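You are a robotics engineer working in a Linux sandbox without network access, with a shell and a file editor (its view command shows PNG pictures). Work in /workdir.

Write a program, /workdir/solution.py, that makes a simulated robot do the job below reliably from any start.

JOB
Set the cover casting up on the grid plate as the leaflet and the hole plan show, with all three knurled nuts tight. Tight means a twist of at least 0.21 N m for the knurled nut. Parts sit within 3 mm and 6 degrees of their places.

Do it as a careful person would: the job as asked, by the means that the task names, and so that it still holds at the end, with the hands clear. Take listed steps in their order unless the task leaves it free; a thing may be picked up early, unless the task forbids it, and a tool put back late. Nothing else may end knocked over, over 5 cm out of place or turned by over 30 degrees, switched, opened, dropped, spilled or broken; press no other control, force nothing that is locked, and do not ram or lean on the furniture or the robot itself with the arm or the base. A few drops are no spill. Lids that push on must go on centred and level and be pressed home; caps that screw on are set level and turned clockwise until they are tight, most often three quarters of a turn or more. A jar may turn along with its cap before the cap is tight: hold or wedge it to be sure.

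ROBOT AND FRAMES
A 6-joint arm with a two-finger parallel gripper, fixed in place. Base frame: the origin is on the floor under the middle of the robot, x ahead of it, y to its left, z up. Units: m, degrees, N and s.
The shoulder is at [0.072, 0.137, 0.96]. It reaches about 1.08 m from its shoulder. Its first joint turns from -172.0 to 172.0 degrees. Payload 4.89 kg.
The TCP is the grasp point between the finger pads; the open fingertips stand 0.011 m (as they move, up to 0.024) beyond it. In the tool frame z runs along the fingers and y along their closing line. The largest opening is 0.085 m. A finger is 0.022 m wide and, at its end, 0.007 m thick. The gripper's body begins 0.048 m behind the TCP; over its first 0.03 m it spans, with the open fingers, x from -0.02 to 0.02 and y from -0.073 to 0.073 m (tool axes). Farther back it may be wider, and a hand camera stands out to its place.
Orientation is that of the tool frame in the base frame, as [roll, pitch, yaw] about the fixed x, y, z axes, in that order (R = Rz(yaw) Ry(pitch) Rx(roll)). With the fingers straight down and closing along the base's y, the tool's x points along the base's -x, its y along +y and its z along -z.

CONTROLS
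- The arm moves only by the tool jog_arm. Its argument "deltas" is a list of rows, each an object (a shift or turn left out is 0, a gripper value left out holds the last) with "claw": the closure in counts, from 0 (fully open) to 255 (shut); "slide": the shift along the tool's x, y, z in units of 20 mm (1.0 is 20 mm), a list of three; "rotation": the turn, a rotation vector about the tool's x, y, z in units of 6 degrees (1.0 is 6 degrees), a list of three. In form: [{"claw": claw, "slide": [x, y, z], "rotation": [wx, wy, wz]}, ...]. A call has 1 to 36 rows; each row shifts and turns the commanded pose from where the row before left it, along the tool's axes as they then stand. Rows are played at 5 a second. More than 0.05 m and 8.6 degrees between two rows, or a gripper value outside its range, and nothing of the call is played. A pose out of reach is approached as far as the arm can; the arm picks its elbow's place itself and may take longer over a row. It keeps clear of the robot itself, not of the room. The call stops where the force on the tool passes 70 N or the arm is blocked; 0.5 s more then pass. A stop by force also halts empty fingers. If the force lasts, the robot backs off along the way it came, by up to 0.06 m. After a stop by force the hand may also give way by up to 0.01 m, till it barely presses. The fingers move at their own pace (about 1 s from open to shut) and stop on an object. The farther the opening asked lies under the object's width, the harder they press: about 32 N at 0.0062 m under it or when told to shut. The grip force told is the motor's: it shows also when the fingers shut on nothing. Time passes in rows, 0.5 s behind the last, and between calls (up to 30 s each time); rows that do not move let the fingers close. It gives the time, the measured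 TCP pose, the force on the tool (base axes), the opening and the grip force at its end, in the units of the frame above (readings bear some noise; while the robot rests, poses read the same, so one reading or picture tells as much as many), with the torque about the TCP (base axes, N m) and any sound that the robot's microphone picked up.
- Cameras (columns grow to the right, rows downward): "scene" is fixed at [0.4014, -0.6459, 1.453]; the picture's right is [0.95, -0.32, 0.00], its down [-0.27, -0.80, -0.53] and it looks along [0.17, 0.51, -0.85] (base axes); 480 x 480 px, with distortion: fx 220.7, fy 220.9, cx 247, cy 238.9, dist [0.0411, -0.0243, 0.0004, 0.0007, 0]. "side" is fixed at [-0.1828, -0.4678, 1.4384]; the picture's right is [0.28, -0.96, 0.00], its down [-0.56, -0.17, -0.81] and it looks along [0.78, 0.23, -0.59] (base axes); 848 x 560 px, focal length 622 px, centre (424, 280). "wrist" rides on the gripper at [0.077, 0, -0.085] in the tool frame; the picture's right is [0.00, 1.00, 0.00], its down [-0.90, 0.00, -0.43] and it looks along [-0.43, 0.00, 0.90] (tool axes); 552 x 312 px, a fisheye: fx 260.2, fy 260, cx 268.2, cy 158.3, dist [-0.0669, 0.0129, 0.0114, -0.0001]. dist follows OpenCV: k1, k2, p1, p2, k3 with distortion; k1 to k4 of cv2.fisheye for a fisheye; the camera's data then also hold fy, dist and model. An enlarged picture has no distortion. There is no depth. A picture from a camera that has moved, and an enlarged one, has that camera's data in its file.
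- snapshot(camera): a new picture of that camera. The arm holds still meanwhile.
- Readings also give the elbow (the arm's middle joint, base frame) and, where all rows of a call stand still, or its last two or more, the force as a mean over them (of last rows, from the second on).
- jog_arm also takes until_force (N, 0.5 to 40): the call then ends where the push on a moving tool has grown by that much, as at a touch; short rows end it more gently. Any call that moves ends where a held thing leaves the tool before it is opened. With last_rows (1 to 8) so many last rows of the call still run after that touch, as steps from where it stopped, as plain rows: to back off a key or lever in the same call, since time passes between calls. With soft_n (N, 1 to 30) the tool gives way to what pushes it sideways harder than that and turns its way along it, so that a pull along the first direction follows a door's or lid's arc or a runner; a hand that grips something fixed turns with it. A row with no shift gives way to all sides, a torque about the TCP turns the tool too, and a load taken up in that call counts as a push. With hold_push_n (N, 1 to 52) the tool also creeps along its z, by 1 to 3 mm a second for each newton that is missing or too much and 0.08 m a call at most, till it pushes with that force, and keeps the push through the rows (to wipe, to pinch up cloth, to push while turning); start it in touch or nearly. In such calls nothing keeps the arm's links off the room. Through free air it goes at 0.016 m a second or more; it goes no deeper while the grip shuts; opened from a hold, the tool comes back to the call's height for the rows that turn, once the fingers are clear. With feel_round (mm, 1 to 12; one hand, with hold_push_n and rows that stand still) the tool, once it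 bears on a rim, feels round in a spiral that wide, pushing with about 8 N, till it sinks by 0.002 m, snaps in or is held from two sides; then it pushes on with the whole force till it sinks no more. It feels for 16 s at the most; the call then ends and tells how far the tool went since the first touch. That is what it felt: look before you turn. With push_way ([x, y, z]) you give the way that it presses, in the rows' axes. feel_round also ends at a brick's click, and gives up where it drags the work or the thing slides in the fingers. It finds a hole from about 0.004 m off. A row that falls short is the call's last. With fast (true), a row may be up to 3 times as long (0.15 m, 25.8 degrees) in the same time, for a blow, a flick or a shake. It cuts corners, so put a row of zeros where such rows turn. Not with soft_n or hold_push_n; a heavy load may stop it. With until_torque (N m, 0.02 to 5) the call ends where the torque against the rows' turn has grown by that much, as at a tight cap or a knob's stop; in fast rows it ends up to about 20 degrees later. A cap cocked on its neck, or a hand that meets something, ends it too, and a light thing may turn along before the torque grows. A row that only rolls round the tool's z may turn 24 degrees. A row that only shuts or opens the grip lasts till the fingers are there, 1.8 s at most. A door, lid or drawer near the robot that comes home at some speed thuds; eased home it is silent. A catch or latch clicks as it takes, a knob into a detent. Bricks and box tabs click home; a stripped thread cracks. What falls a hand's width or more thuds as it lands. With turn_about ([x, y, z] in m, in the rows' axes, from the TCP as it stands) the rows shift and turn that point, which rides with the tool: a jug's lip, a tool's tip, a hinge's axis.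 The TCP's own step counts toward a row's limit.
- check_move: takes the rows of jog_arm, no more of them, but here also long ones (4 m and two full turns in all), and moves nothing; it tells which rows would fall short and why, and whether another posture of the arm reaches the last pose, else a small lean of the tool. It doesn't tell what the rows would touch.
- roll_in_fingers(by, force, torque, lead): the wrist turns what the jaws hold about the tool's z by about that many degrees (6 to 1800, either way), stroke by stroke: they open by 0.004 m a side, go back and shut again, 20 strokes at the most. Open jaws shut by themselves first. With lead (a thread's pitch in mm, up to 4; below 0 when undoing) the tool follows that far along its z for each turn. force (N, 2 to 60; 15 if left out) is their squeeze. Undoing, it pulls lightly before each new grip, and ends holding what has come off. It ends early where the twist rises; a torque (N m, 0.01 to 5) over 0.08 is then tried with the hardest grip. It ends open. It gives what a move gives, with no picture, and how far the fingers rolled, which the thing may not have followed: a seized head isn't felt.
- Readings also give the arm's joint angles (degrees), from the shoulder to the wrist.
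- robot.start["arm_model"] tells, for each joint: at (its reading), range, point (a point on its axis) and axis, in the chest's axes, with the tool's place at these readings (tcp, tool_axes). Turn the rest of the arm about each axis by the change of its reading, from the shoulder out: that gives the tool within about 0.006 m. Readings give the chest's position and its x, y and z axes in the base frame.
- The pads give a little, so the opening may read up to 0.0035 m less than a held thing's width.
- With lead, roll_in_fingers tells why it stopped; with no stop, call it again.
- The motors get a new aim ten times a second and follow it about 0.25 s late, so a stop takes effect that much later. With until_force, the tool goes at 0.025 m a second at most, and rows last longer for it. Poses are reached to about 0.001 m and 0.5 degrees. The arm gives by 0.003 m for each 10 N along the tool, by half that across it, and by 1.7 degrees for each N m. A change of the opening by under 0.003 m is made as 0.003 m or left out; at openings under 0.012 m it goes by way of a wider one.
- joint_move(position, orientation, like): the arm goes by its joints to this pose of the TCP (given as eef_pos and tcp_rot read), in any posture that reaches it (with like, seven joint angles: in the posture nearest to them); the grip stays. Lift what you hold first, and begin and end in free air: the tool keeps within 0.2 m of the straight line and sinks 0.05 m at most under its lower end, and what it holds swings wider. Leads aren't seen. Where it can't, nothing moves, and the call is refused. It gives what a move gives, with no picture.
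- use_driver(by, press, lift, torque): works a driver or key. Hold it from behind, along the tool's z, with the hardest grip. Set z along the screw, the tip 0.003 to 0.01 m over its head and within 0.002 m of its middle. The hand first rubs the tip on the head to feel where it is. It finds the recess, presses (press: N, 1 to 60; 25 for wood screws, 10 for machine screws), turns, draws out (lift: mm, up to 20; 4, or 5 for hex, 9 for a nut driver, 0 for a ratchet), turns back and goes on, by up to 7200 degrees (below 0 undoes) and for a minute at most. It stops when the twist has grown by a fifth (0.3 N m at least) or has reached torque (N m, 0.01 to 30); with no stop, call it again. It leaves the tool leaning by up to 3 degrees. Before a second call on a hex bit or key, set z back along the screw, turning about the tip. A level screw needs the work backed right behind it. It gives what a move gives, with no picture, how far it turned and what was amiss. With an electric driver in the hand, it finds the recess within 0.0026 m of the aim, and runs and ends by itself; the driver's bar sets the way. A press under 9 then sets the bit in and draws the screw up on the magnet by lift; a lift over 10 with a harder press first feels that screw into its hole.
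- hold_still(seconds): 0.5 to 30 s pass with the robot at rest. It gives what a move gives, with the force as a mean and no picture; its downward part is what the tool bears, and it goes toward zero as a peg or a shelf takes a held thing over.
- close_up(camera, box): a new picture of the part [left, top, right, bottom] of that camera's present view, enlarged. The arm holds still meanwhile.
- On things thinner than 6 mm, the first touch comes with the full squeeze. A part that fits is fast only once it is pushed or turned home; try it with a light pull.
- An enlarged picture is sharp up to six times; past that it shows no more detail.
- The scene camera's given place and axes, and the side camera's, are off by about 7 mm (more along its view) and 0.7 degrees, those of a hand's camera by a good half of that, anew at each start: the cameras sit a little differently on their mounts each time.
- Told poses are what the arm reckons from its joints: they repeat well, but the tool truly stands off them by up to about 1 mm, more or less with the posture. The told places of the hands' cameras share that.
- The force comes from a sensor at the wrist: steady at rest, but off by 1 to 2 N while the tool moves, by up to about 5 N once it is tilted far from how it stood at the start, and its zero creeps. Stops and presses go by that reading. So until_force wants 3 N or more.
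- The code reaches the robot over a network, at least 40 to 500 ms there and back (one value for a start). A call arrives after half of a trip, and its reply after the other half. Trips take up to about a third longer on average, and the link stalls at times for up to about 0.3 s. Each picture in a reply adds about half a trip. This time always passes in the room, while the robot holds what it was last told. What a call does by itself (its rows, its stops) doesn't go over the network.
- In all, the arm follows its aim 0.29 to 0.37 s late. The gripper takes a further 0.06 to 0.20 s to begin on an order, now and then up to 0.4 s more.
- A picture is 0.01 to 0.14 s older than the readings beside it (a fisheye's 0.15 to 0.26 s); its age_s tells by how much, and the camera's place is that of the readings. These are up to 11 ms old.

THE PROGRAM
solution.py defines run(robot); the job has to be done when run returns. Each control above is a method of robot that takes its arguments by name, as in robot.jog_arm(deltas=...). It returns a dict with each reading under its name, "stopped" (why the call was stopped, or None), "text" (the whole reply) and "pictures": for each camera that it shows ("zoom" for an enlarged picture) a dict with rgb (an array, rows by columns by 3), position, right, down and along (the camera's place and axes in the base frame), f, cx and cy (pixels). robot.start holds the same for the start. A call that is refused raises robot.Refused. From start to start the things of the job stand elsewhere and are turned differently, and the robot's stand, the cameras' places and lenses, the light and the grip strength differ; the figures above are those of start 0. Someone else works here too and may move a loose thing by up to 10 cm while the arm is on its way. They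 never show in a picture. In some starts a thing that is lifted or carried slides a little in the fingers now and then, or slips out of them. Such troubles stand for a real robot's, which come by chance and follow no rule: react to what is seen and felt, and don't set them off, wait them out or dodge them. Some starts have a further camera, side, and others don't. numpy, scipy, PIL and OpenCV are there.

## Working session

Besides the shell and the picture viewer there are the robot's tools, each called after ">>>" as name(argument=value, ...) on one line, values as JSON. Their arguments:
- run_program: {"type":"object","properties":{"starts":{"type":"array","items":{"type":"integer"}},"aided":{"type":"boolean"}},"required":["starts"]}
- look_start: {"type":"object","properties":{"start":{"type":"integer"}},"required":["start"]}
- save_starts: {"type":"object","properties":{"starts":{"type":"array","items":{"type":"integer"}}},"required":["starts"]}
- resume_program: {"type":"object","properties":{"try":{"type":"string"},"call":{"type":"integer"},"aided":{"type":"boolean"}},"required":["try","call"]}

Start 0 reads:
t: 0.0
eef_pos: [0.5524, 0.0922, 1.0252]
tcp_rot: [-179.9, 0.0, -179.9]
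wrist_force: [0.0, 0.0, 0.0]
torque: [0.0, 0.0, 0.0]
gripper_width: 0.0851
grip_force: 0.1
joint angles: [-4.9, 1.2, 0.0, 106.3, 107.4, 90.1, -5.0]
elbow: [0.0691, 0.0061, 1.3849]
chest position: [0.0, 0.0, 0.9599]
chest axes: [[1.0, 0.0004, 0.0], [-0.0004, 1.0, 0.0], [0.0, 0.0, 1.0]]
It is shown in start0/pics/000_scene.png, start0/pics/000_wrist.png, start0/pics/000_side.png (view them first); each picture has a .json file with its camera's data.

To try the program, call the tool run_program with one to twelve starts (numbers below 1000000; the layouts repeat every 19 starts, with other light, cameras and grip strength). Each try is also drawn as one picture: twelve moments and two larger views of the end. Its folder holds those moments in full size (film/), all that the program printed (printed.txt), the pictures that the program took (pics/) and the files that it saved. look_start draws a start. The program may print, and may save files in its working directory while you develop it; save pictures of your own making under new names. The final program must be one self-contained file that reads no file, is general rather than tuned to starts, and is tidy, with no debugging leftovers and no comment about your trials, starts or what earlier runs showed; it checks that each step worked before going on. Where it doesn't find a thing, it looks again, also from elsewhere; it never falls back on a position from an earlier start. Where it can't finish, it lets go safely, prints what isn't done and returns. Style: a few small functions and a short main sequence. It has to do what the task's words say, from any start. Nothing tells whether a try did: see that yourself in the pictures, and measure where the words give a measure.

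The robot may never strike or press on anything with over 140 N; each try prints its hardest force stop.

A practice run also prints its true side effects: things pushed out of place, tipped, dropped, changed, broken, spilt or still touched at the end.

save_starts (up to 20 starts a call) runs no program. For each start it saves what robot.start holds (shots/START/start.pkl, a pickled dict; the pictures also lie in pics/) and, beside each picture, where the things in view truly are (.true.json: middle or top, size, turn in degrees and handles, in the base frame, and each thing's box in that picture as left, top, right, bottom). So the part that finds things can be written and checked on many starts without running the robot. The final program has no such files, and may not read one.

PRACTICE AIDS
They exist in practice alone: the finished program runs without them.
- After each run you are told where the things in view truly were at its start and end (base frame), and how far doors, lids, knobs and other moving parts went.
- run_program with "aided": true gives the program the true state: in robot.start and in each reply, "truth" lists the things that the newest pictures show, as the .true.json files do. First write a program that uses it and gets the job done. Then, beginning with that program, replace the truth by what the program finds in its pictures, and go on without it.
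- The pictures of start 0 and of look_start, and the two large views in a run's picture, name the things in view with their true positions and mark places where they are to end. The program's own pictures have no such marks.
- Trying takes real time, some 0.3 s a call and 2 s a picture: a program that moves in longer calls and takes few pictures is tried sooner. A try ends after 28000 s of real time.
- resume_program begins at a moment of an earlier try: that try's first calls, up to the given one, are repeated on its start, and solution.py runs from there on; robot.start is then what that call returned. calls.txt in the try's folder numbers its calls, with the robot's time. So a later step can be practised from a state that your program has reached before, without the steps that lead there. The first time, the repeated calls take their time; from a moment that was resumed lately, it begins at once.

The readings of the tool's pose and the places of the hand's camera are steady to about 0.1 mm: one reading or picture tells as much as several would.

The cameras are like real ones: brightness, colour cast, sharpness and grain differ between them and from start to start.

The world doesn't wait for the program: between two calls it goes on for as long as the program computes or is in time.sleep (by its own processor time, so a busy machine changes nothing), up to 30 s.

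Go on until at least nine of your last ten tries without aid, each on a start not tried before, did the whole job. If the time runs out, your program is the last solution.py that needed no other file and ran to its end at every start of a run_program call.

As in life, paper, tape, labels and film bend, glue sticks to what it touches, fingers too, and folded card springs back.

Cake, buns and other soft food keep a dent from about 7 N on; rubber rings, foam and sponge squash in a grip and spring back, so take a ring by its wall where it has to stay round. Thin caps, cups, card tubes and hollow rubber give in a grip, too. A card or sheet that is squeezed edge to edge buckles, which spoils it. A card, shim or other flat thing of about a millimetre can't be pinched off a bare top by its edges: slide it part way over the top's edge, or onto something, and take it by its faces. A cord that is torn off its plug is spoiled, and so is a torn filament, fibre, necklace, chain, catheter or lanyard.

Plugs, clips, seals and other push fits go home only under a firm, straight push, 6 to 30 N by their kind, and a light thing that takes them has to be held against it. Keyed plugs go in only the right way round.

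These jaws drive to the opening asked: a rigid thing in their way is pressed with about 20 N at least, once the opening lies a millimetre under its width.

```bash
cd /workdir; ls -laR . | head -50; for f in start0/pics/*.json; do echo $f; cat $f; echo; done
```

```text
.:
total 16
drwxr-xr-x  4 agent agent 4096 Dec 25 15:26 .
drwxr-xr-x 22 root  root  4096 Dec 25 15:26 ..
drwxr-xr-x  2 agent agent 4096 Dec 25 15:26 pics
drwxr-xr-x  3 agent agent 4096 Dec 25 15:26 start0

./pics:
total 8
drwxr-xr-x 2 agent agent 4096 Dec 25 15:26 .
drwxr-xr-x 4 agent agent 4096 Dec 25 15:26 ..

./start0:
total 12
drwxr-xr-x 3 agent agent 4096 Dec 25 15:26 .
drwxr-xr-x 4 agent agent 4096 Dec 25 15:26 ..
drwxr-xr-x 2 agent agent 4096 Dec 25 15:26 pics

./start0/pics:
total 1308
drwxr-xr-x 2 agent agent   4096 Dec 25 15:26 .
drwxr-xr-x 3 agent agent   4096 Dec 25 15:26 ..
-rw-r--r-- 1 agent agent    276 Jan  1  1970 000_scene.json
-rw-r--r-- 1 agent agent 394713 Jan  1  1970 000_scene.png
-rw-r--r-- 1 agent agent    198 Jan  1  1970 000_side.json
-rw-r--r-- 1 agent agent 633074 Jan  1  1970 000_side.png
-rw-r--r-- 1 agent agent    273 Jan  1  1970 000_wrist.json
-rw-r--r-- 1 agent agent 283903 Jan  1  1970 000_wrist.png
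start0/pics/000_scene.json
{"position": [0.4014, -0.6459, 1.453], "right": [0.9477, -0.3193, 0.0], "down": [-0.2698, -0.8009, -0.5346], "along": [0.1707, 0.5066, -0.8451], "f": 220.7, "cx": 247.0, "cy": 238.9, "fy": 220.9, "dist": [0.0411, -0.0243, 0.0004, 0.0007, 0], "model": "radial", "age_s": 0.037}
start0/pics/000_side.json
{"position": [-0.1828, -0.4678, 1.4384], "right": [0.285, -0.9585, 0.0], "down": [-0.563, -0.1674, -0.8094], "along": [0.7758, 0.2307, -0.5873], "f": 622.5, "cx": 424.0, "cy": 280.0, "age_s": 0.041}
start0/pics/000_wrist.json
{"position": [0.4755, 0.0911, 1.1102], "right": [-0.0032, 1.0, -0.0002], "down": [0.9029, 0.0031, 0.4298], "along": [0.4298, 0.0012, -0.9029], "f": 260.2, "cx": 268.2, "cy": 158.3, "fy": 260.0, "dist": [-0.0669, 0.0129, 0.0114, -0.0001], "model": "fisheye", "age_s": 0.212}
```

View /workdir/start0/pics/000_scene.png

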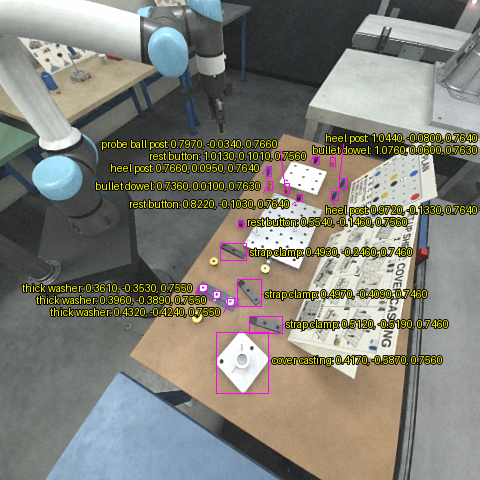

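View /workdir/start0/pics/000_wrist.png

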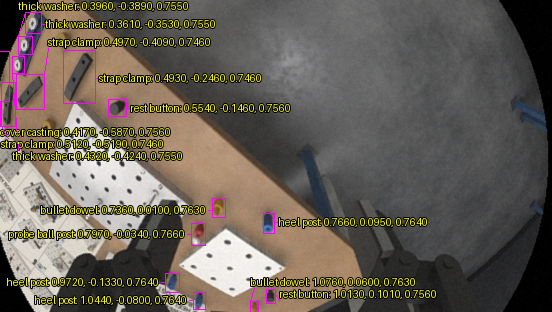

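View /workdir/start0/pics/000_side.png

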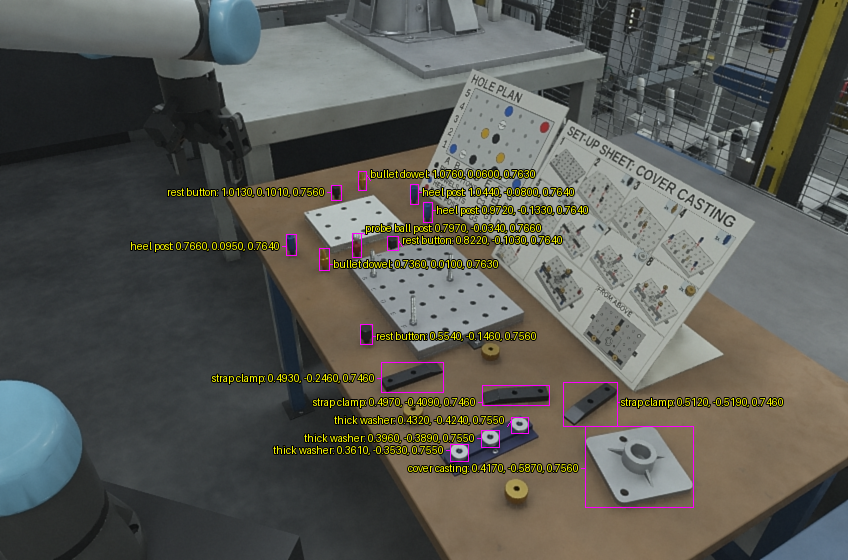

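>>> save_starts(starts=[0,1,2,3,4,5,6,7,8,9,10,11,12,13,14,15,16,17,18])

```text
shots/0: start.pkl, pics/000_scene.true.json, pics/000_wrist.true.json, pics/000_side.true.json
shots/1: start.pkl, pics/000_scene.true.json, pics/000_wrist.true.json, pics/000_side.true.json
shots/2: start.pkl, pics/000_scene.true.json, pics/000_wrist.true.json, pics/000_side.true.json
shots/3: start.pkl, pics/000_scene.true.json, pics/000_wrist.true.json, pics/000_side.true.json
shots/4: start.pkl, pics/000_scene.true.json, pics/000_wrist.true.json, pics/000_side.true.json
shots/5: start.pkl, pics/000_scene.true.json, pics/000_wrist.true.json, pics/000_side.true.json
shots/6: start.pkl, pics/000_scene.true.json, pics/000_wrist.true.json, pics/000_side.true.json
shots/7: start.pkl, pics/000_scene.true.json, pics/000_wrist.true.json, pics/000_side.true.json
shots/8: start.pkl, pics/000_scene.true.json, pics/000_wrist.true.json, pics/000_side.true.json
shots/9: start.pkl, pics/000_scene.true.json, pics/000_wrist.true.json, pics/000_side.true.json
shots/10: start.pkl, pics/000_scene.true.json, pics/000_wrist.true.json, pics/000_side.true.json
shots/11: start.pkl, pics/000_scene.true.json, pics/000_wrist.true.json, pics/000_side.true.json
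shots/12: start.pkl, pics/000_scene.true.json, pics/000_wrist.true.json, pics/000_side.true.json
shots/13: start.pkl, pics/000_scene.true.json, pics/000_wrist.true.json, pics/000_side.true.json
shots/14: start.pkl, pics/000_scene.true.json, pics/000_wrist.true.json, pics/000_side.true.json
shots/15: start.pkl, pics/000_scene.true.json, pics/000_wrist.true.json, pics/000_side.true.json
shots/16: start.pkl, pics/000_scene.true.json, pics/000_wrist.true.json, pics/000_side.true.json
shots/17: start.pkl, pics/000_scene.true.json, pics/000_wrist.true.json, pics/000_side.true.json
shots/18: start.pkl, pics/000_scene.true.json, pics/000_wrist.true.json, pics/000_side.true.json
```

```bash
cd /workdir; nproc; free -g; python3 -c "import cv2, scipy, numpy, PIL; print(cv2.__version__, scipy.__version__, numpy.__version__, PIL.__version__)"; python3 --version; pip list 2>/dev/null
```

```text
2
               total        used        free      shared  buff/cache   available
Mem:               3           0           3           0           0           3
Swap:              0           0           0
4.12.0 1.16.1 2.3.5 12.3.0
Python 3.13.15
```

```bash
cd /workdir; ls shots/0 shots/0/pics; cat shots/0/pics/000_side.true.json; echo; python3 -c "
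import pickle
d=pickle.load(open('shots/0/start.pkl','rb'))
for k,v in d.items():
    if k=='pictures':
        for c,p in v.items(): print(c,{a:(b if a!='rgb' else b.shape) for a,b in p.items()})
    else: print(k,':',v)
"
```

```text
shots/0:
pics
start.pkl

shots/0/pics:
000_scene.json
000_scene.png
000_scene.true.json
000_side.json
000_side.png
000_side.true.json
000_wrist.json
000_wrist.png
000_wrist.true.json
{"time_s": 0.0, "things": [{"name": "rest button", "centre": [1.013, 0.101, 0.756], "size": [0.02, 0.02, 0.032], "yaw": 73.0, "tilt": 0, "foot_top_z": [0.74, 0.772], "box": [331, 185, 341, 200]}, {"name": "rest button", "centre": [0.822, -0.103, 0.764], "size": [0.02, 0.02, 0.032], "yaw": 54.0, "tilt": 0, "foot_top_z": [0.748, 0.78], "box": [387, 236, 398, 250]}, {"name": "rest button", "centre": [0.554, -0.146, 0.756], "size": [0.02, 0.02, 0.032], "yaw": 54.0, "tilt": 0, "foot_top_z": [0.74, 0.772], "box": [360, 324, 372, 344]}, {"name": "bullet dowel", "centre": [0.736, 0.01, 0.763], "size": [0.018, 0.018, 0.047], "yaw": -23.0, "tilt": 0, "foot_top_z": [0.74, 0.787], "box": [319, 248, 329, 270]}, {"name": "bullet dowel", "centre": [1.076, 0.06, 0.763], "size": [0.018, 0.018, 0.047], "yaw": -23.0, "tilt": 0, "foot_top_z": [0.74, 0.787], "box": [358, 171, 366, 190]}, {"name": "heel post", "centre": [0.972, -0.133, 0.764], "size": [0.018, 0.018, 0.048], "yaw": 125.0, "tilt": 0, "foot_top_z": [0.74, 0.788], "box": [423, 202, 432, 222]}, {"name": "heel post", "centre": [1.044, -0.08, 0.764], "size": [0.018, 0.018, 0.048], "yaw": 104.0, "tilt": 0, "foot_top_z": [0.74, 0.788], "box": [410, 184, 418, 204]}, {"name": "heel post", "centre": [0.766, 0.095, 0.764], "size": [0.018, 0.018, 0.048], "yaw": 72.0, "tilt": 0, "foot_top_z": [0.74, 0.788], "box": [286, 234, 296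, 255]}, {"name": "probe ball post", "centre": [0.797, -0.034, 0.766], "size": [0.018, 0.018, 0.053], "yaw": -121.0, "tilt": 0, "foot_top_z": [0.74, 0.793], "box": [352, 233, 361, 257]}, {"name": "cover casting", "centre": [0.417, -0.587, 0.756], "size": [0.106, 0.106, 0.032], "yaw": 29.0, "tilt": 0, "foot_top_z": [0.74, 0.772], "box": [585, 426, 693, 507]}, {"name": "strap clamp", "centre": [0.497, -0.409, 0.746], "size": [0.098, 0.022, 0.012], "yaw": -69.0, "tilt": 0, "foot_top_z": [0.74, 0.752], "box": [482, 385, 549, 405]}, {"name": "thick washer", "centre": [0.361, -0.353, 0.755], "size": [0.024, 0.024, 0.007], "yaw": -135.0, "tilt": 0, "foot_top_z": [0.752, 0.759], "box": [450, 444, 468, 461]}, {"name": "strap clamp", "centre": [0.493, -0.246, 0.746], "size": [0.098, 0.022, 0.012], "yaw": 132.0, "tilt": 0, "foot_top_z": [0.74, 0.752], "box": [381, 362, 443, 392]}, {"name": "thick washer", "centre": [0.396, -0.389, 0.755], "size": [0.024, 0.024, 0.007], "yaw": -134.0, "tilt": 0, "foot_top_z": [0.752, 0.759], "box": [481, 430, 499, 447]}, {"name": "strap clamp", "centre": [0.512, -0.519, 0.746], "size": [0.098, 0.022, 0.012], "yaw": -35.0, "tilt": 0, "foot_top_z": [0.74, 0.752], "box": [563, 382, 617, 426]}, {"name": "thick washer", "centre": [0.432, -0.424, 0.755], "size": [0.024, 0.024, 0.007], "yaw": -135.0, "tilt": 0, "foot_top_z": [0.752, 0.759], "box": [511, 417, 528, 433]}]}
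stopped : None
text : t: 0.0
eef_pos: [0.5524, 0.0922, 1.0252]
tcp_rot: [-179.9, 0.0, -179.9]
wrist_force: [0.0, 0.0, 0.0]
torque: [0.0, 0.0, 0.0]
gripper_width: 0.0851
grip_force: 0.1
joint angles: [-4.9, 1.2, 0.0, 106.3, 107.4, 90.1, -5.0]
elbow: [0.0691, 0.0061, 1.3849]
chest position: [0.0, 0.0, 0.9599]
chest axes: [[1.0, 0.0004, 0.0], [-0.0004, 1.0, 0.0], [0.0, 0.0, 1.0]]
t : 0.0
eef_pos : [0.5524, 0.0922, 1.0252]
tcp_rot : [-179.9, 0.0, -179.9]
wrist_force : [0.0, 0.0, 0.0]
torque : [0.0, 0.0, 0.0]
gripper_width : 0.0851
grip_force : 0.1
joint angles : [-4.9, 1.2, 0.0, 106.3, 107.4, 90.1, -5.0]
elbow : [0.0691, 0.0061, 1.3849]
chest position : [0.0, 0.0, 0.9599]
chest axes : [[1.0, 0.0004, 0.0], [-0.0004, 1.0, 0.0], [0.0, 0.0, 1.0]]
scene {'position': array([ 0.4014, -0.6459,  1.453 ]), 'right': array([ 0.9477, -0.3193,  0.    ]), 'down': array([-0.2698, -0.8009, -0.5346]), 'along': array([ 0.1707,  0.5066, -0.8451]), 'f': 220.7, 'cx': 247.0, 'cy': 238.9, 'fy': 220.9, 'dist': array([ 0.0411, -0.0243,  0.0004,  0.0007,  0.    ]), 'model': 'radial', 'age_s': 0.037, 'rgb': (480, 480, 3)}
wrist {'position': array([0.4755, 0.0911, 1.1102]), 'right': array([-3.2e-03,  1.0e+00, -2.0e-04]), 'down': array([0.9029, 0.0031, 0.4298]), 'along': array([ 0.4298,  0.0012, -0.9029]), 'f': 260.2, 'cx': 268.2, 'cy': 158.3, 'fy': 260.0, 'dist': array([-0.0669,  0.0129,  0.0114, -0.0001]), 'model': 'fisheye', 'age_s': 0.212, 'rgb': (312, 552, 3)}
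side {'position': array([-0.1828, -0.4678,  1.4384]), 'right': array([ 0.285 , -0.9585,  0.    ]), 'down': array([-0.563 , -0.1674, -0.8094]), 'along': array([ 0.7758,  0.2307, -0.5873]), 'f': 622.5, 'cx': 424.0, 'cy': 280.0, 'age_s': 0.041, 'rgb': (560, 848, 3)}
arm_model : {'at': [-4.89, 1.2, 0.0, 106.27, 107.45, 90.09, -5.0], 'range': [[-170.0, 170.0], [-95.0, 112.0], [0.0, 0.0], [2.0, 164.0], [-66.0, 273.0], [-170.0, 170.0], [-175.0, 175.0]], 'point': [[0.06, 0.0, 0.0], [0.0718, 0.1375, 0.0], [0.0718, 0.1375, 0.0], [0.0695, 0.0062, 0.4249], [0.442, -0.0257, 0.3072], [0.4529, 0.1009, 0.3072], [0.5525, 0.0922, 0.2072]], 'axis': [[0.0, 0.0, 1.0], [0.0853, 0.9964, 0.0], [0.0, 0.0, 0.0], [0.0853, 0.9964, 0.0], [-0.0853, -0.9964, 0.0], [-0.9964, 0.0853, 0.0004], [-0.0005, -0.0015, -1.0]], 'slides': [False, False, False, False, False, False, False], 'tcp': [0.5524, 0.092, 0.0651], 'tool_axes': [[-1.0, -0.0018, 0.0005], [-0.0018, 1.0, -0.0015], [-0.0005, -0.0015, -1.0]]}
```

```bash
cd /workdir; mkdir -p v; python3 -c "
import cv2, numpy as np
ims=[cv2.imread(f'shots/{i}/pics/000_scene.png') for i in range(19)]
ims.append(np.zeros_like(ims[0]))
for k in range(2):
    s=ims[k*10:k*10+10]+[np.zeros_like(ims[0])]*2
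    cv2.imwrite(f'v/scene{k}.png',np.vstack([np.hstack(s[r*4:r*4+4]) for r in range(3)]))
im=cv2.imread('shots/0/pics/000_side.png')
cv2.imwrite('v/side0.png',cv2.resize(im[50:400,400:780],None,fx=4,fy=4,interpolation=cv2.INTER_CUBIC))
"
```

```text
(no output)
```

View /workdir/v/scene0.png

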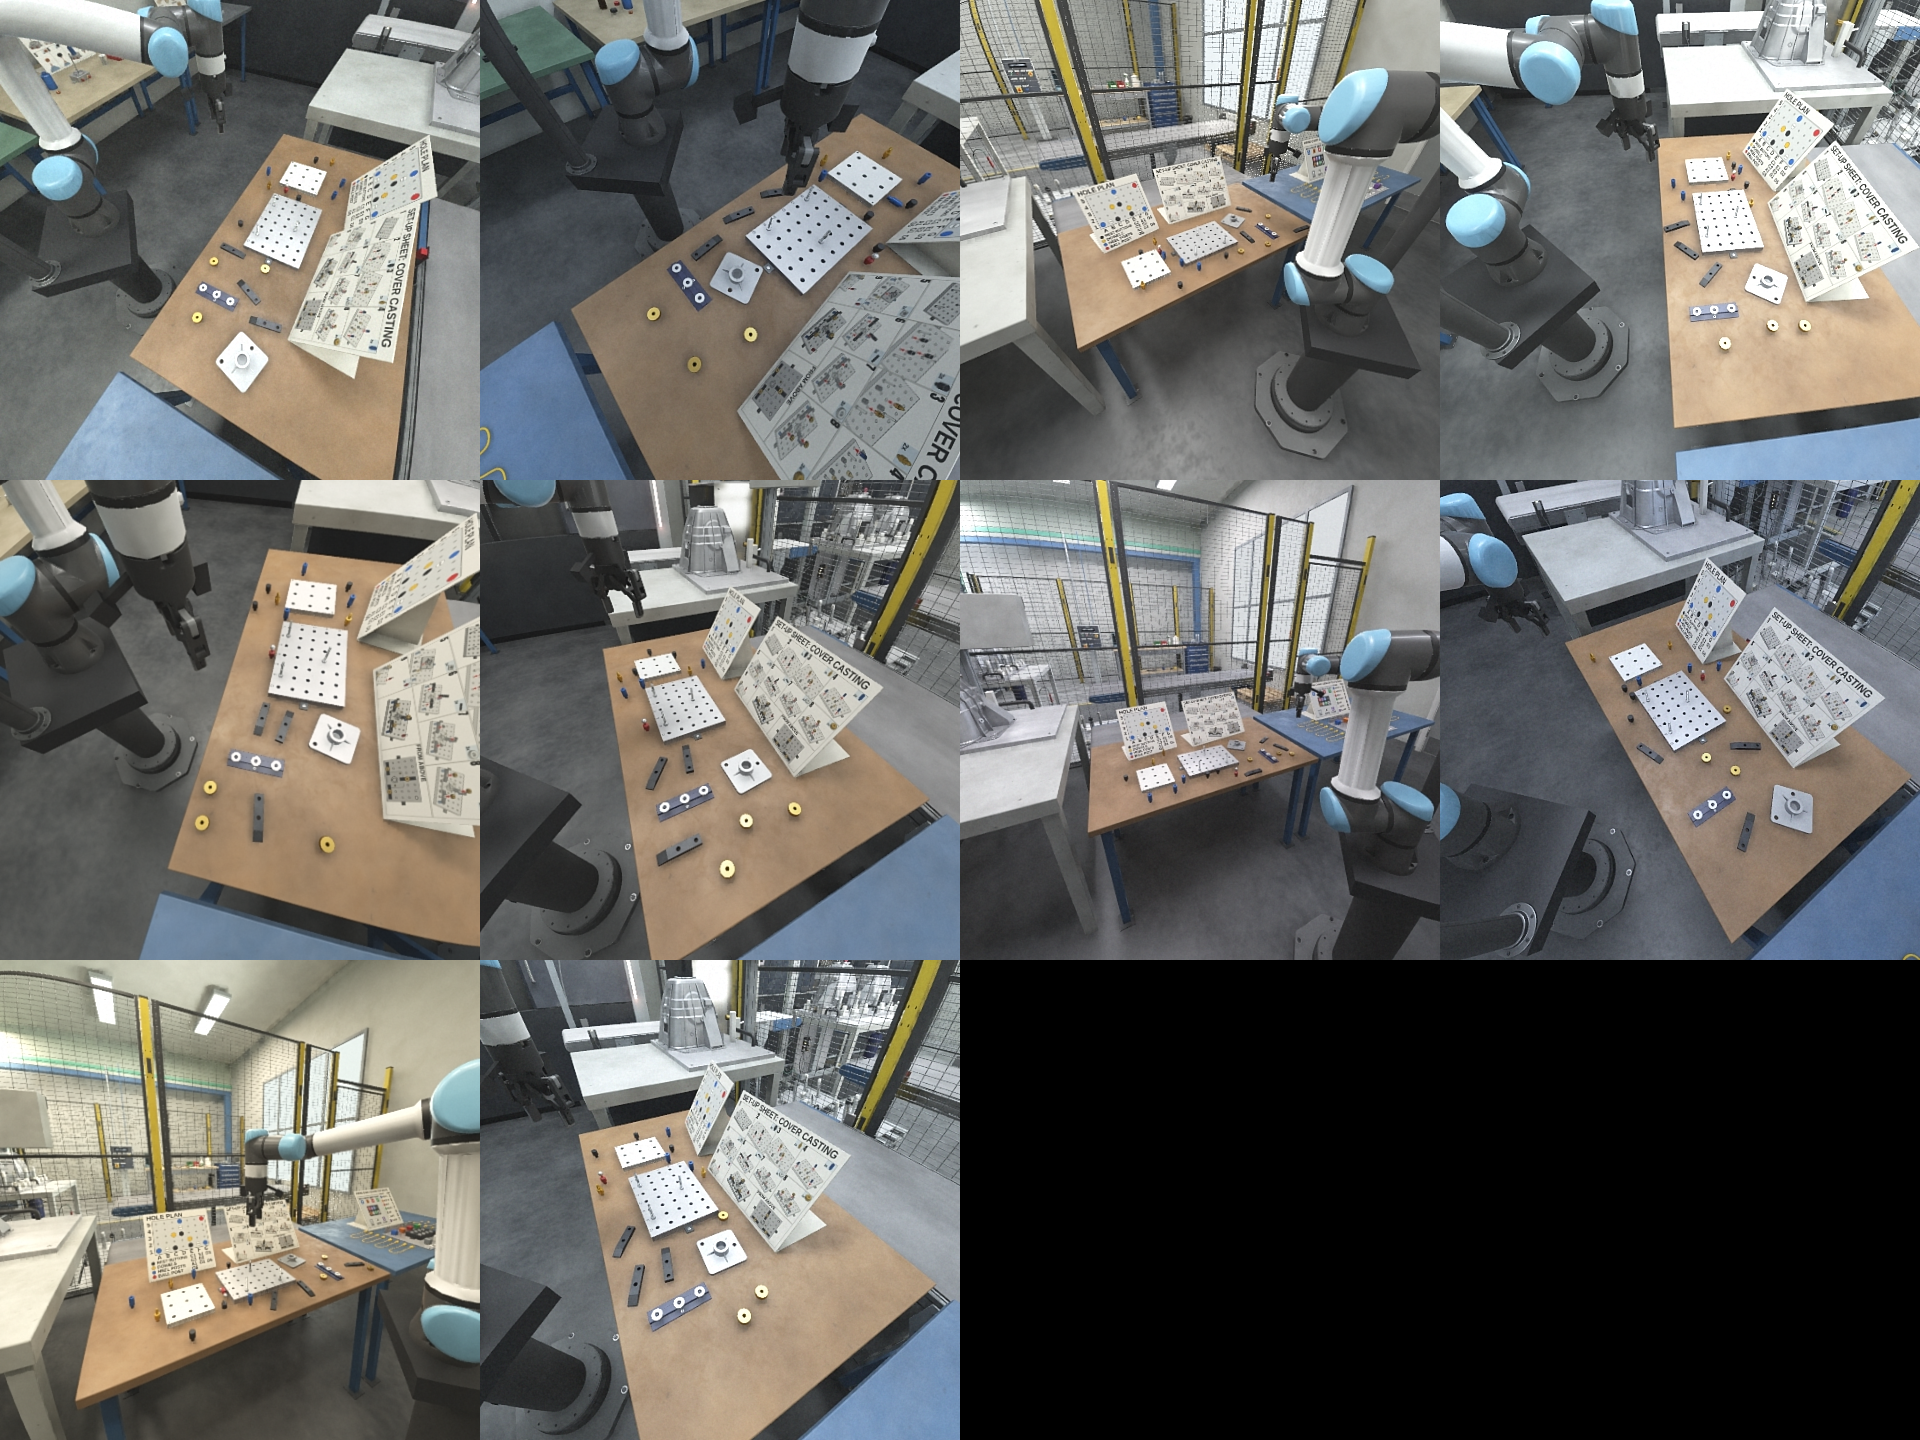

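View /workdir/v/side0.png

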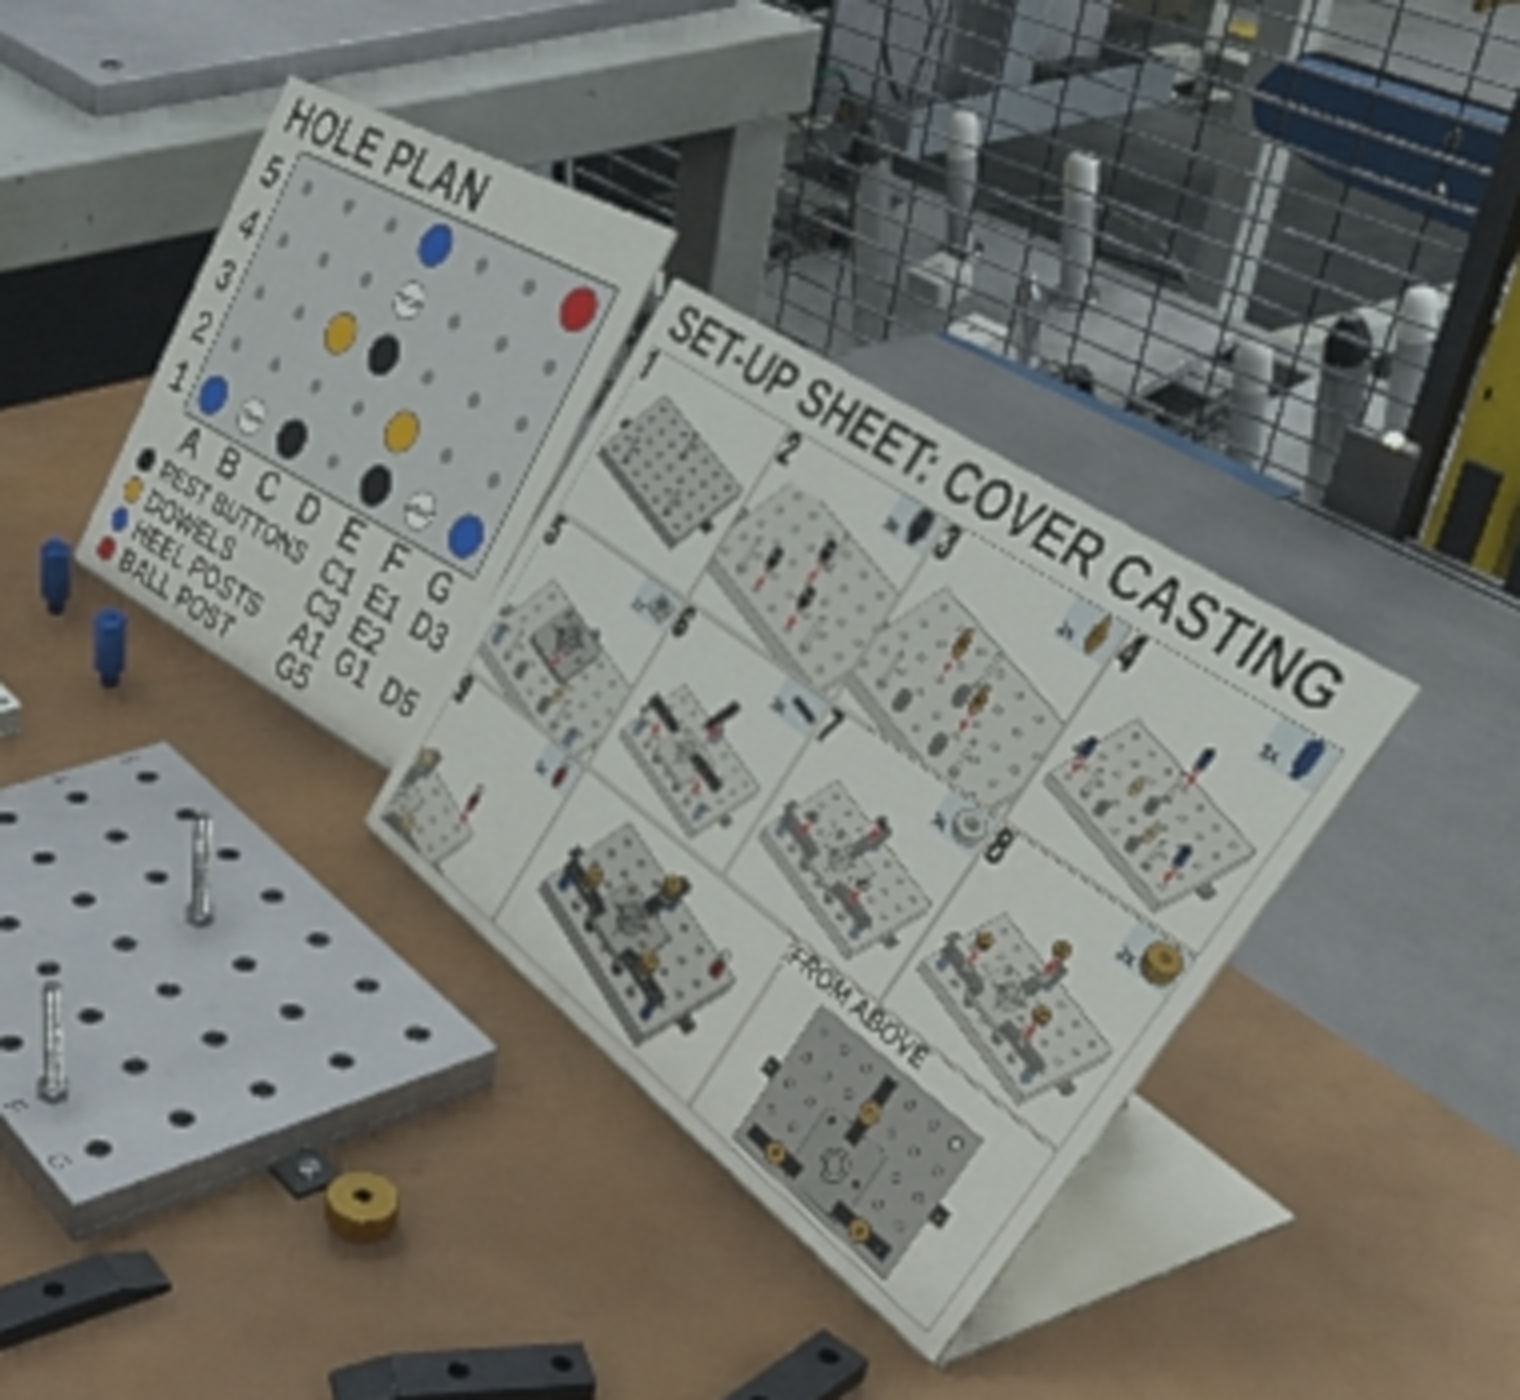

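```bash
cd /workdir; python3 -c "
import cv2, numpy as np
ims=[cv2.resize(cv2.imread(f'shots/{i}/pics/000_side.png'),None,fx=1,fy=1) for i in range(19)]
print([i.shape for i in ims])
import pickle, json
for i in range(19):
    d=pickle.load(open(f'shots/{i}/start.pkl','rb'))
    print(i,d['eef_pos'],d['tcp_rot'],d['joint angles'],d['chest position'],d['chest axes'][0],d['arm_model']['point'][0],d['arm_model']['point'][1], list(d['pictures']), [round(p['f']) for p in d['pictures'].values()])
for i in range(19):
    t=json.load(open(f'shots/{i}/pics/000_side.true.json'))['things']
    print(i,len(t),sorted(set(x['foot_top_z'][0] for x in t)), set(x['tilt'] for x in t), set((x['name'],tuple(x['size'])) for x in t if x['name'] in ('cover casting','strap clamp')), set(x['name'] for x in t)-{'rest button','bullet dowel','heel post','probe ball post','cover casting','strap clamp','thick washer'})
"
```

```text
[(560, 848, 3), (560, 848, 3), (560, 848, 3), (560, 848, 3), (560, 848, 3), (560, 848, 3), (560, 848, 3), (560, 848, 3), (560, 848, 3), (560, 848, 3), (560, 848, 3), (560, 848, 3), (560, 848, 3), (560, 848, 3), (560, 848, 3), (560, 848, 3), (560, 848, 3), (560, 848, 3), (560, 848, 3)]
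0 [0.5524, 0.0922, 1.0252] [-179.9, 0.0, -179.9] [-4.9, 1.2, 0.0, 106.3, 107.4, 90.1, -5.0] [0.0, 0.0, 0.9599] [1.0, 0.0004, 0.0] [0.06, 0.0, 0.0] [0.0718, 0.1375, 0.0] ['scene', 'wrist', 'side'] [221, 260, 622]
1 [0.4797, -0.3595, 1.0258] [179.9, 0.0, -180.0] [-54.7, 8.2, 0.0, 98.5, 106.7, 89.9, -54.7] [-0.0002, 0.0001, 0.96] [1.0, 0.0, 0.0] [0.06, 0.0, 0.0] [0.1726, 0.0798, 0.0] ['scene', 'wrist', 'side'] [224, 260, 728]
2 [0.3195, -0.4899, 1.0532] [180.0, 0.0, -179.9] [-76.1, 7.5, 0.0, 95.2, 102.7, 90.0, -76.1] [-0.0002, 0.0002, 0.9601] [1.0, 0.0004, 0.0] [0.06, 0.0, 0.0] [0.194, 0.0332, 0.0] ['scene', 'wrist', 'side'] [220, 260, 665]
3 [0.4439, -0.1638, 1.0585] [-179.9, 0.1, -180.0] [-41.9, -12.2, 0.0, 113.3, 101.2, 90.0, -41.9] [0.0001, -0.0002, 0.9601] [1.0, 0.0004, 0.0] [0.06, 0.0, 0.0] [0.1521, 0.1028, 0.0] ['scene', 'wrist', 'side'] [251, 260, 651]
4 [0.2905, -0.3554, 1.0109] [179.9, 0.0, -180.0] [-75.5, -9.3, 0.0, 118.1, 108.8, 90.0, -75.5] [-0.0001, 0.0002, 0.96] [1.0, 0.0004, 0.0] [0.06, 0.0, 0.0] [0.1936, 0.0345, 0.0] ['scene', 'wrist', 'side'] [220, 260, 676]
5 [0.5378, -0.1838, 1.0753] [-180.0, 0.0, -179.9] [-36.2, 1.1, 0.0, 98.9, 99.9, 90.1, -36.3] [-0.0001, -0.0001, 0.9601] [1.0, 0.0004, 0.0] [0.06, 0.0, 0.0] [0.1416, 0.1113, 0.0] ['scene', 'wrist', 'side'] [221, 260, 769]
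6 [0.3439, -0.4688, 1.0569] [180.0, -0.1, 180.0] [-73.0, 6.5, 0.0, 95.8, 102.3, 90.1, -73.0] [-0.0, -0.0001, 0.9599] [1.0, 0.0004, 0.0] [0.06, 0.0, 0.0] [0.1919, 0.0404, 0.0] ['scene', 'wrist', 'side'] [225, 260, 651]
7 [0.5567, 0.0662, 1.0172] [-180.0, 0.0, -180.0] [-7.9, 1.5, 0.0, 107.2, 108.7, 90.0, -7.9] [-0.0001, -0.0001, 0.96] [1.0, 0.0, 0.0] [0.06, 0.0, 0.0] [0.0791, 0.1367, 0.0] ['scene', 'wrist', 'side'] [240, 260, 769]
8 [0.5968, -0.0742, 1.0651] [180.0, 0.0, -180.0] [-22.2, 5.5, 0.0, 95.7, 101.1, 90.0, -22.2] [0.0, 0.0001, 0.96] [1.0, 0.0004, 0.0] [0.06, 0.0, 0.0] [0.1122, 0.1278, 0.0] ['scene', 'wrist', 'side'] [219, 260, 769]
9 [0.4289, -0.1344, 1.0421] [179.9, 0.0, -179.9] [-40.0, -15.5, 0.0, 118.0, 102.5, 90.0, -40.1] [0.0001, -0.0001, 0.9599] [1.0, 0.0004, 0.0] [0.06, 0.0, 0.0] [0.1487, 0.1057, 0.0] ['scene', 'wrist', 'side'] [227, 260, 710]
10 [0.1907, -0.4733, 1.0378] [-180.0, 0.0, 180.0] [-90.4, -0.7, 0.0, 106.2, 105.5, 90.0, -90.4] [-0.0, 0.0002, 0.9601] [1.0, 0.0, 0.0] [0.06, 0.0, 0.0] [0.198, -0.001, 0.0] ['scene', 'wrist', 'side'] [244, 260, 743]
11 [0.5728, -0.1301, 1.0911] [180.0, 0.0, -180.0] [-28.9, 3.1, 0.0, 94.4, 97.5, 90.0, -28.9] [0.0002, 0.0, 0.9601] [1.0, 0.0004, 0.0] [0.06, 0.0, 0.0] [0.1268, 0.1208, 0.0] ['scene', 'wrist', 'side'] [219, 260, 660]
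12 [0.3871, -0.2587, 1.0108] [-180.0, 0.0, -179.9] [-57.1, -10.4, 0.0, 119.0, 108.6, 90.0, -57.1] [0.0001, 0.0, 0.9601] [1.0, 0.0004, 0.0] [0.06, 0.0, 0.0] [0.1758, 0.075, 0.0] ['scene', 'wrist', 'side'] [231, 260, 769]
13 [0.5601, -0.0236, 1.0401] [180.0, 0.0, -180.0] [-18.2, 0.5, 0.0, 104.7, 105.2, 90.0, -18.2] [0.0, 0.0001, 0.96] [1.0, 0.0, 0.0] [0.06, 0.0, 0.0] [0.1031, 0.1311, 0.0] ['scene', 'wrist', 'side'] [224, 260, 554]
14 [0.2443, -0.4452, 1.03] [180.0, 0.0, -180.0] [-83.7, -1.7, 0.0, 108.4, 106.7, 90.0, -83.7] [-0.0, -0.0002, 0.9598] [1.0, 0.0, 0.0] [0.06, 0.0, 0.0] [0.1972, 0.0152, 0.0] ['scene', 'wrist', 'side'] [222, 260, 699]
15 [0.5669, -0.0877, 1.0708] [-180.0, 0.0, 180.0] [-24.9, 1.6, 0.0, 99.0, 100.5, 90.0, -24.9] [0.0001, -0.0002, 0.96] [1.0, 0.0004, 0.0] [0.06, 0.0, 0.0] [0.1182, 0.1251, 0.0] ['scene', 'wrist', 'side'] [230, 260, 769]
16 [0.6052, 0.0063, 1.0808] [-180.0, 0.0, 180.0] [-13.6, 5.5, 0.0, 93.3, 98.9, 90.0, -13.6] [0.0002, 0.0, 0.96] [1.0, 0.0004, 0.0] [0.06, 0.0, 0.0] [0.0925, 0.1341, 0.0] ['scene', 'wrist', 'side'] [220, 260, 769]
17 [0.2674, -0.4407, 1.0322] [179.9, 0.0, 179.9] [-80.8, -1.0, 0.0, 107.4, 106.3, 90.0, -80.7] [-0.0002, 0.0, 0.96] [1.0, 0.0, 0.0] [0.06, 0.0, 0.0] [0.1962, 0.022, 0.0] ['scene', 'wrist', 'side'] [231, 260, 759]
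18 [0.5341, 0.1705, 1.0914] [180.0, 0.0, -180.0] [4.4, -0.4, 0.0, 97.9, 97.5, 90.0, 4.4] [0.0001, 0.0001, 0.9599] [1.0, 0.0, 0.0] [0.06, 0.0, 0.0] [0.0495, 0.1376, 0.0] ['scene', 'wrist', 'side'] [219, 260, 615]
0 16 [0.74, 0.748, 0.752] {0} {('strap clamp', (0.098, 0.022, 0.012)), ('cover casting', (0.106, 0.106, 0.032))} set()
1 16 [0.736, 0.74, 0.752] {0, 90} {('strap clamp', (0.098, 0.022, 0.012)), ('cover casting', (0.106, 0.106, 0.032))} set()
2 16 [0.74, 0.752] {0} {('strap clamp', (0.098, 0.022, 0.012)), ('cover casting', (0.106, 0.106, 0.032))} set()
3 16 [0.737, 0.74, 0.752] {0, 90} {('strap clamp', (0.098, 0.022, 0.012)), ('cover casting', (0.106, 0.106, 0.032))} set()
4 16 [0.74, 0.752] {0} {('strap clamp', (0.098, 0.022, 0.012)), ('cover casting', (0.106, 0.106, 0.032))} set()
5 16 [0.74, 0.752] {0} {('strap clamp', (0.098, 0.022, 0.012)), ('cover casting', (0.106, 0.106, 0.032))} set()
6 16 [0.74, 0.752] {0} {('strap clamp', (0.098, 0.022, 0.012)), ('cover casting', (0.106, 0.106, 0.032))} set()
7 16 [0.74, 0.752] {0} {('strap clamp', (0.098, 0.022, 0.012)), ('cover casting', (0.106, 0.106, 0.032))} set()
8 16 [0.736, 0.737, 0.74, 0.752] {0, 90, 94} {('strap clamp', (0.098, 0.022, 0.012)), ('cover casting', (0.106, 0.106, 0.032))} set()
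9 16 [0.74, 0.752] {0} {('strap clamp', (0.098, 0.022, 0.012)), ('cover casting', (0.106, 0.106, 0.032))} set()
10 16 [0.74, 0.752] {0} {('strap clamp', (0.098, 0.022, 0.012)), ('cover casting', (0.106, 0.106, 0.032))} set()
11 16 [0.74, 0.752] {0} {('strap clamp', (0.098, 0.022, 0.012)), ('cover casting', (0.106, 0.106, 0.032))} set()
12 16 [0.74, 0.752] {0} {('strap clamp', (0.098, 0.022, 0.012)), ('cover casting', (0.106, 0.106, 0.032))} set()
13 16 [0.74, 0.752] {0} {('strap clamp', (0.098, 0.022, 0.012)), ('cover casting', (0.106, 0.106, 0.032))} set()
14 16 [0.74, 0.752] {0} {('strap clamp', (0.098, 0.022, 0.012)), ('cover casting', (0.106, 0.106, 0.032))} set()
15 16 [0.738, 0.74, 0.752] {0, 90} {('strap clamp', (0.098, 0.022, 0.012)), ('cover casting', (0.106, 0.106, 0.032))} set()
16 16 [0.74, 0.752] {0} {('strap clamp', (0.098, 0.022, 0.012)), ('cover casting', (0.106, 0.106, 0.032))} set()
17 16 [0.74, 0.752] {0} {('strap clamp', (0.098, 0.022, 0.012)), ('cover casting', (0.106, 0.106, 0.032))} set()
18 16 [0.74, 0.752] {0} {('strap clamp', (0.098, 0.022, 0.012)), ('cover casting', (0.106, 0.106, 0.032))} set()
```

```bash
cd /workdir; python3 -c "
import cv2, numpy as np, json
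for i in range(19):
    t=json.load(open(f'shots/{i}/pics/000_side.true.json'))['things']
    for x in t:
        if x['tilt'] or x['foot_top_z'][0] not in (0.74,0.752): print(i,x)
ims=[cv2.imread(f'shots/{i}/pics/000_side.png') for i in range(19)]
for k in range(1,3):
    s=[ims[j] for j in ([1,3,8,15] if k==1 else [2,6,10,13])]
    cv2.imwrite(f'v/sides{k}.png',np.vstack([np.hstack(s[r*2:r*2+2]) for r in range(2)]))
"
```

```text
0 {'name': 'rest button', 'centre': [0.822, -0.103, 0.764], 'size': [0.02, 0.02, 0.032], 'yaw': 54.0, 'tilt': 0, 'foot_top_z': [0.748, 0.78], 'box': [387, 236, 398, 250]}
1 {'name': 'heel post', 'centre': [0.877, -0.181, 0.749], 'size': [0.018, 0.018, 0.048], 'yaw': -133.0, 'tilt': 90, 'foot_top_z': [0.736, 0.761], 'box': [240, 367, 270, 389]}
3 {'name': 'rest button', 'centre': [0.792, -0.288, 0.75], 'size': [0.02, 0.02, 0.032], 'yaw': 45.0, 'tilt': 90, 'foot_top_z': [0.737, 0.762], 'box': [371, 227, 388, 235]}
8 {'name': 'rest button', 'centre': [0.7, -0.019, 0.75], 'size': [0.02, 0.02, 0.032], 'yaw': 30.0, 'tilt': 90, 'foot_top_z': [0.737, 0.762], 'box': [354, 373, 372, 397]}
8 {'name': 'probe ball post', 'centre': [0.728, -0.083, 0.749], 'size': [0.018, 0.018, 0.053], 'yaw': -155.0, 'tilt': 94, 'foot_top_z': [0.736, 0.762], 'box': [341, 336, 363, 364]}
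15 {'name': 'heel post', 'centre': [0.731, -0.192, 0.749], 'size': [0.018, 0.018, 0.048], 'yaw': 139.0, 'tilt': 90, 'foot_top_z': [0.738, 0.76], 'box': [336, 262, 355, 277]}
```

View /workdir/v/sides1.png

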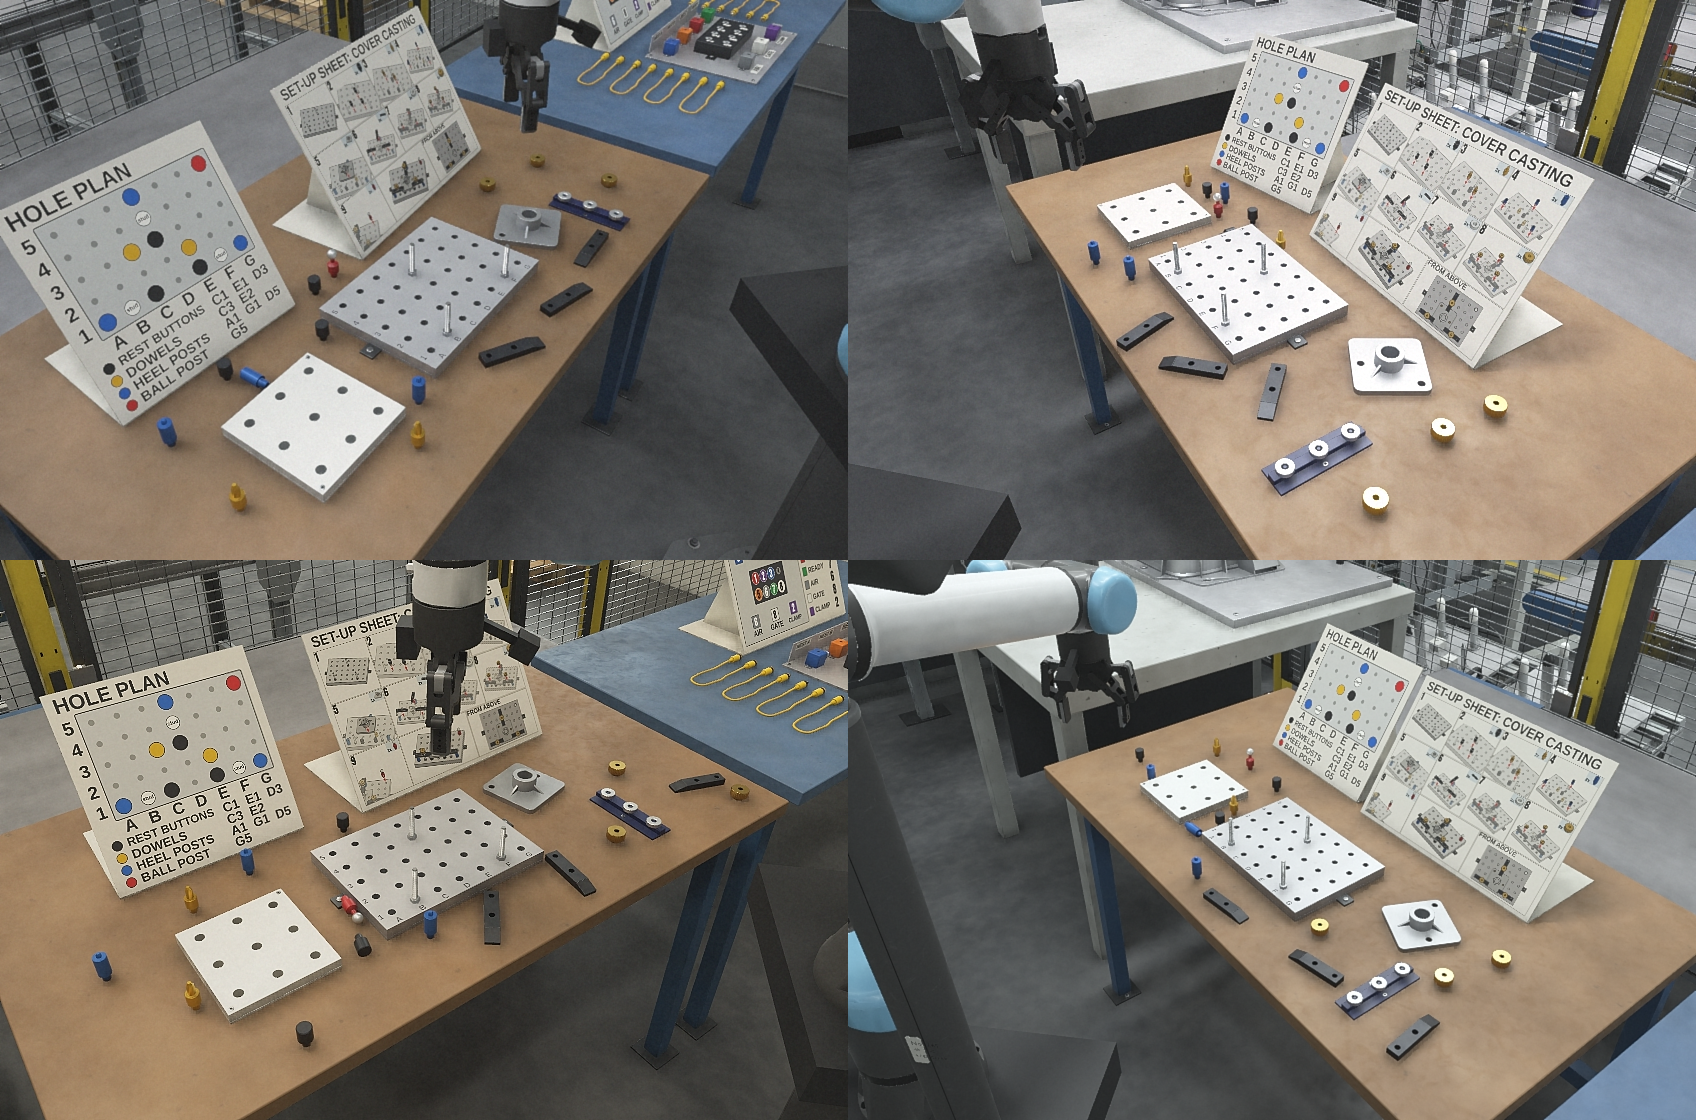

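```bash
cd /workdir; cat > solution.py <<'EOF'
import numpy as np, time, os
from scipy.spatial.transform import Rotation as Rot

def pose(r):
    return np.array(r["eef_pos"]), Rot.from_euler("xyz", r["tcp_rot"], degrees=True).as_matrix()

def rows_to(p0, R0, p1, R1, step=0.045, turn=8.0):
    w = Rot.from_matrix(R0.T @ R1).as_rotvec()
    n = int(max(1, np.ceil(np.linalg.norm(p1-p0)/step), np.ceil(np.degrees(np.linalg.norm(w))/turn)))
    rows=[]; R=R0
    for i in range(n):
        rows.append({"slide": list(R.T@(p1-p0)/n/0.02), "rotation": list(np.degrees(w)/n/6)})
        R = R@Rot.from_rotvec(w/n).as_matrix()
    return rows

def down(yaw):
    return Rot.from_euler("xyz",[180,0,180+yaw],degrees=True).as_matrix()

def run(robot):
    print(os.getcwd(), [a for a in dir(robot) if not a.startswith('_')])
    r = robot.start
    print(r.get("truth"))
    def go(p, R):
        nonlocal r
        t=time.time()
        r = robot.jog_arm(deltas=rows_to(*pose(r), np.array(p), R))
        print('--- go', p, time.time()-t); print(r["text"], list(r), list(r["pictures"]))
    def zoom(cam, box):
        t=time.time()
        z = robot.close_up(camera=cam, box=box)
        print('--- zoom', time.time()-t, z["text"]); print({c:{a:(b if a!='rgb' else b.shape) for a,b in p.items()} for c,p in z["pictures"].items()})
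    zoom("side",[490,120,760,395])
    zoom("side",[500,230,660,390])
    go([0.68,-0.2,0.98], down(-45))
    s=robot.snapshot(camera="wrist"); print(s["text"], list(s), list(s["pictures"]))
    zoom("wrist",[130,20,410,300])
    zoom("wrist",[0,0,552,312])
    zoom("wrist",[230,120,310,200])
    zoom("wrist",[0,50,200,250])
    go([0.45,-0.42,0.93], down(-45))
    zoom("wrist",[100,0,450,260])
    go([0.85,-0.0,0.93], down(-45))
    zoom("wrist",[100,0,450,260])
    print(r.get("truth"))
    print(robot.check_move(deltas=[{"slide":[-20,0,0]}])["text"])
    print(robot.hold_still(seconds=0.5))
EOF
python3 -c "
import cv2, numpy as np
out=[]
for i in range(19):
    im=cv2.imread(f'shots/{i}/pics/000_side.png')
    hsv=cv2.cvtColor(im,cv2.COLOR_BGR2HSV)
    out.append(cv2.resize(im,None,fx=0.45,fy=0.45,interpolation=cv2.INTER_AREA))
out.append(out[0]*0)
cv2.imwrite('v/all.png',np.vstack([np.hstack(out[r*5:r*5+5]) for r in range(4)]))
"
```

```text
(no output)
```

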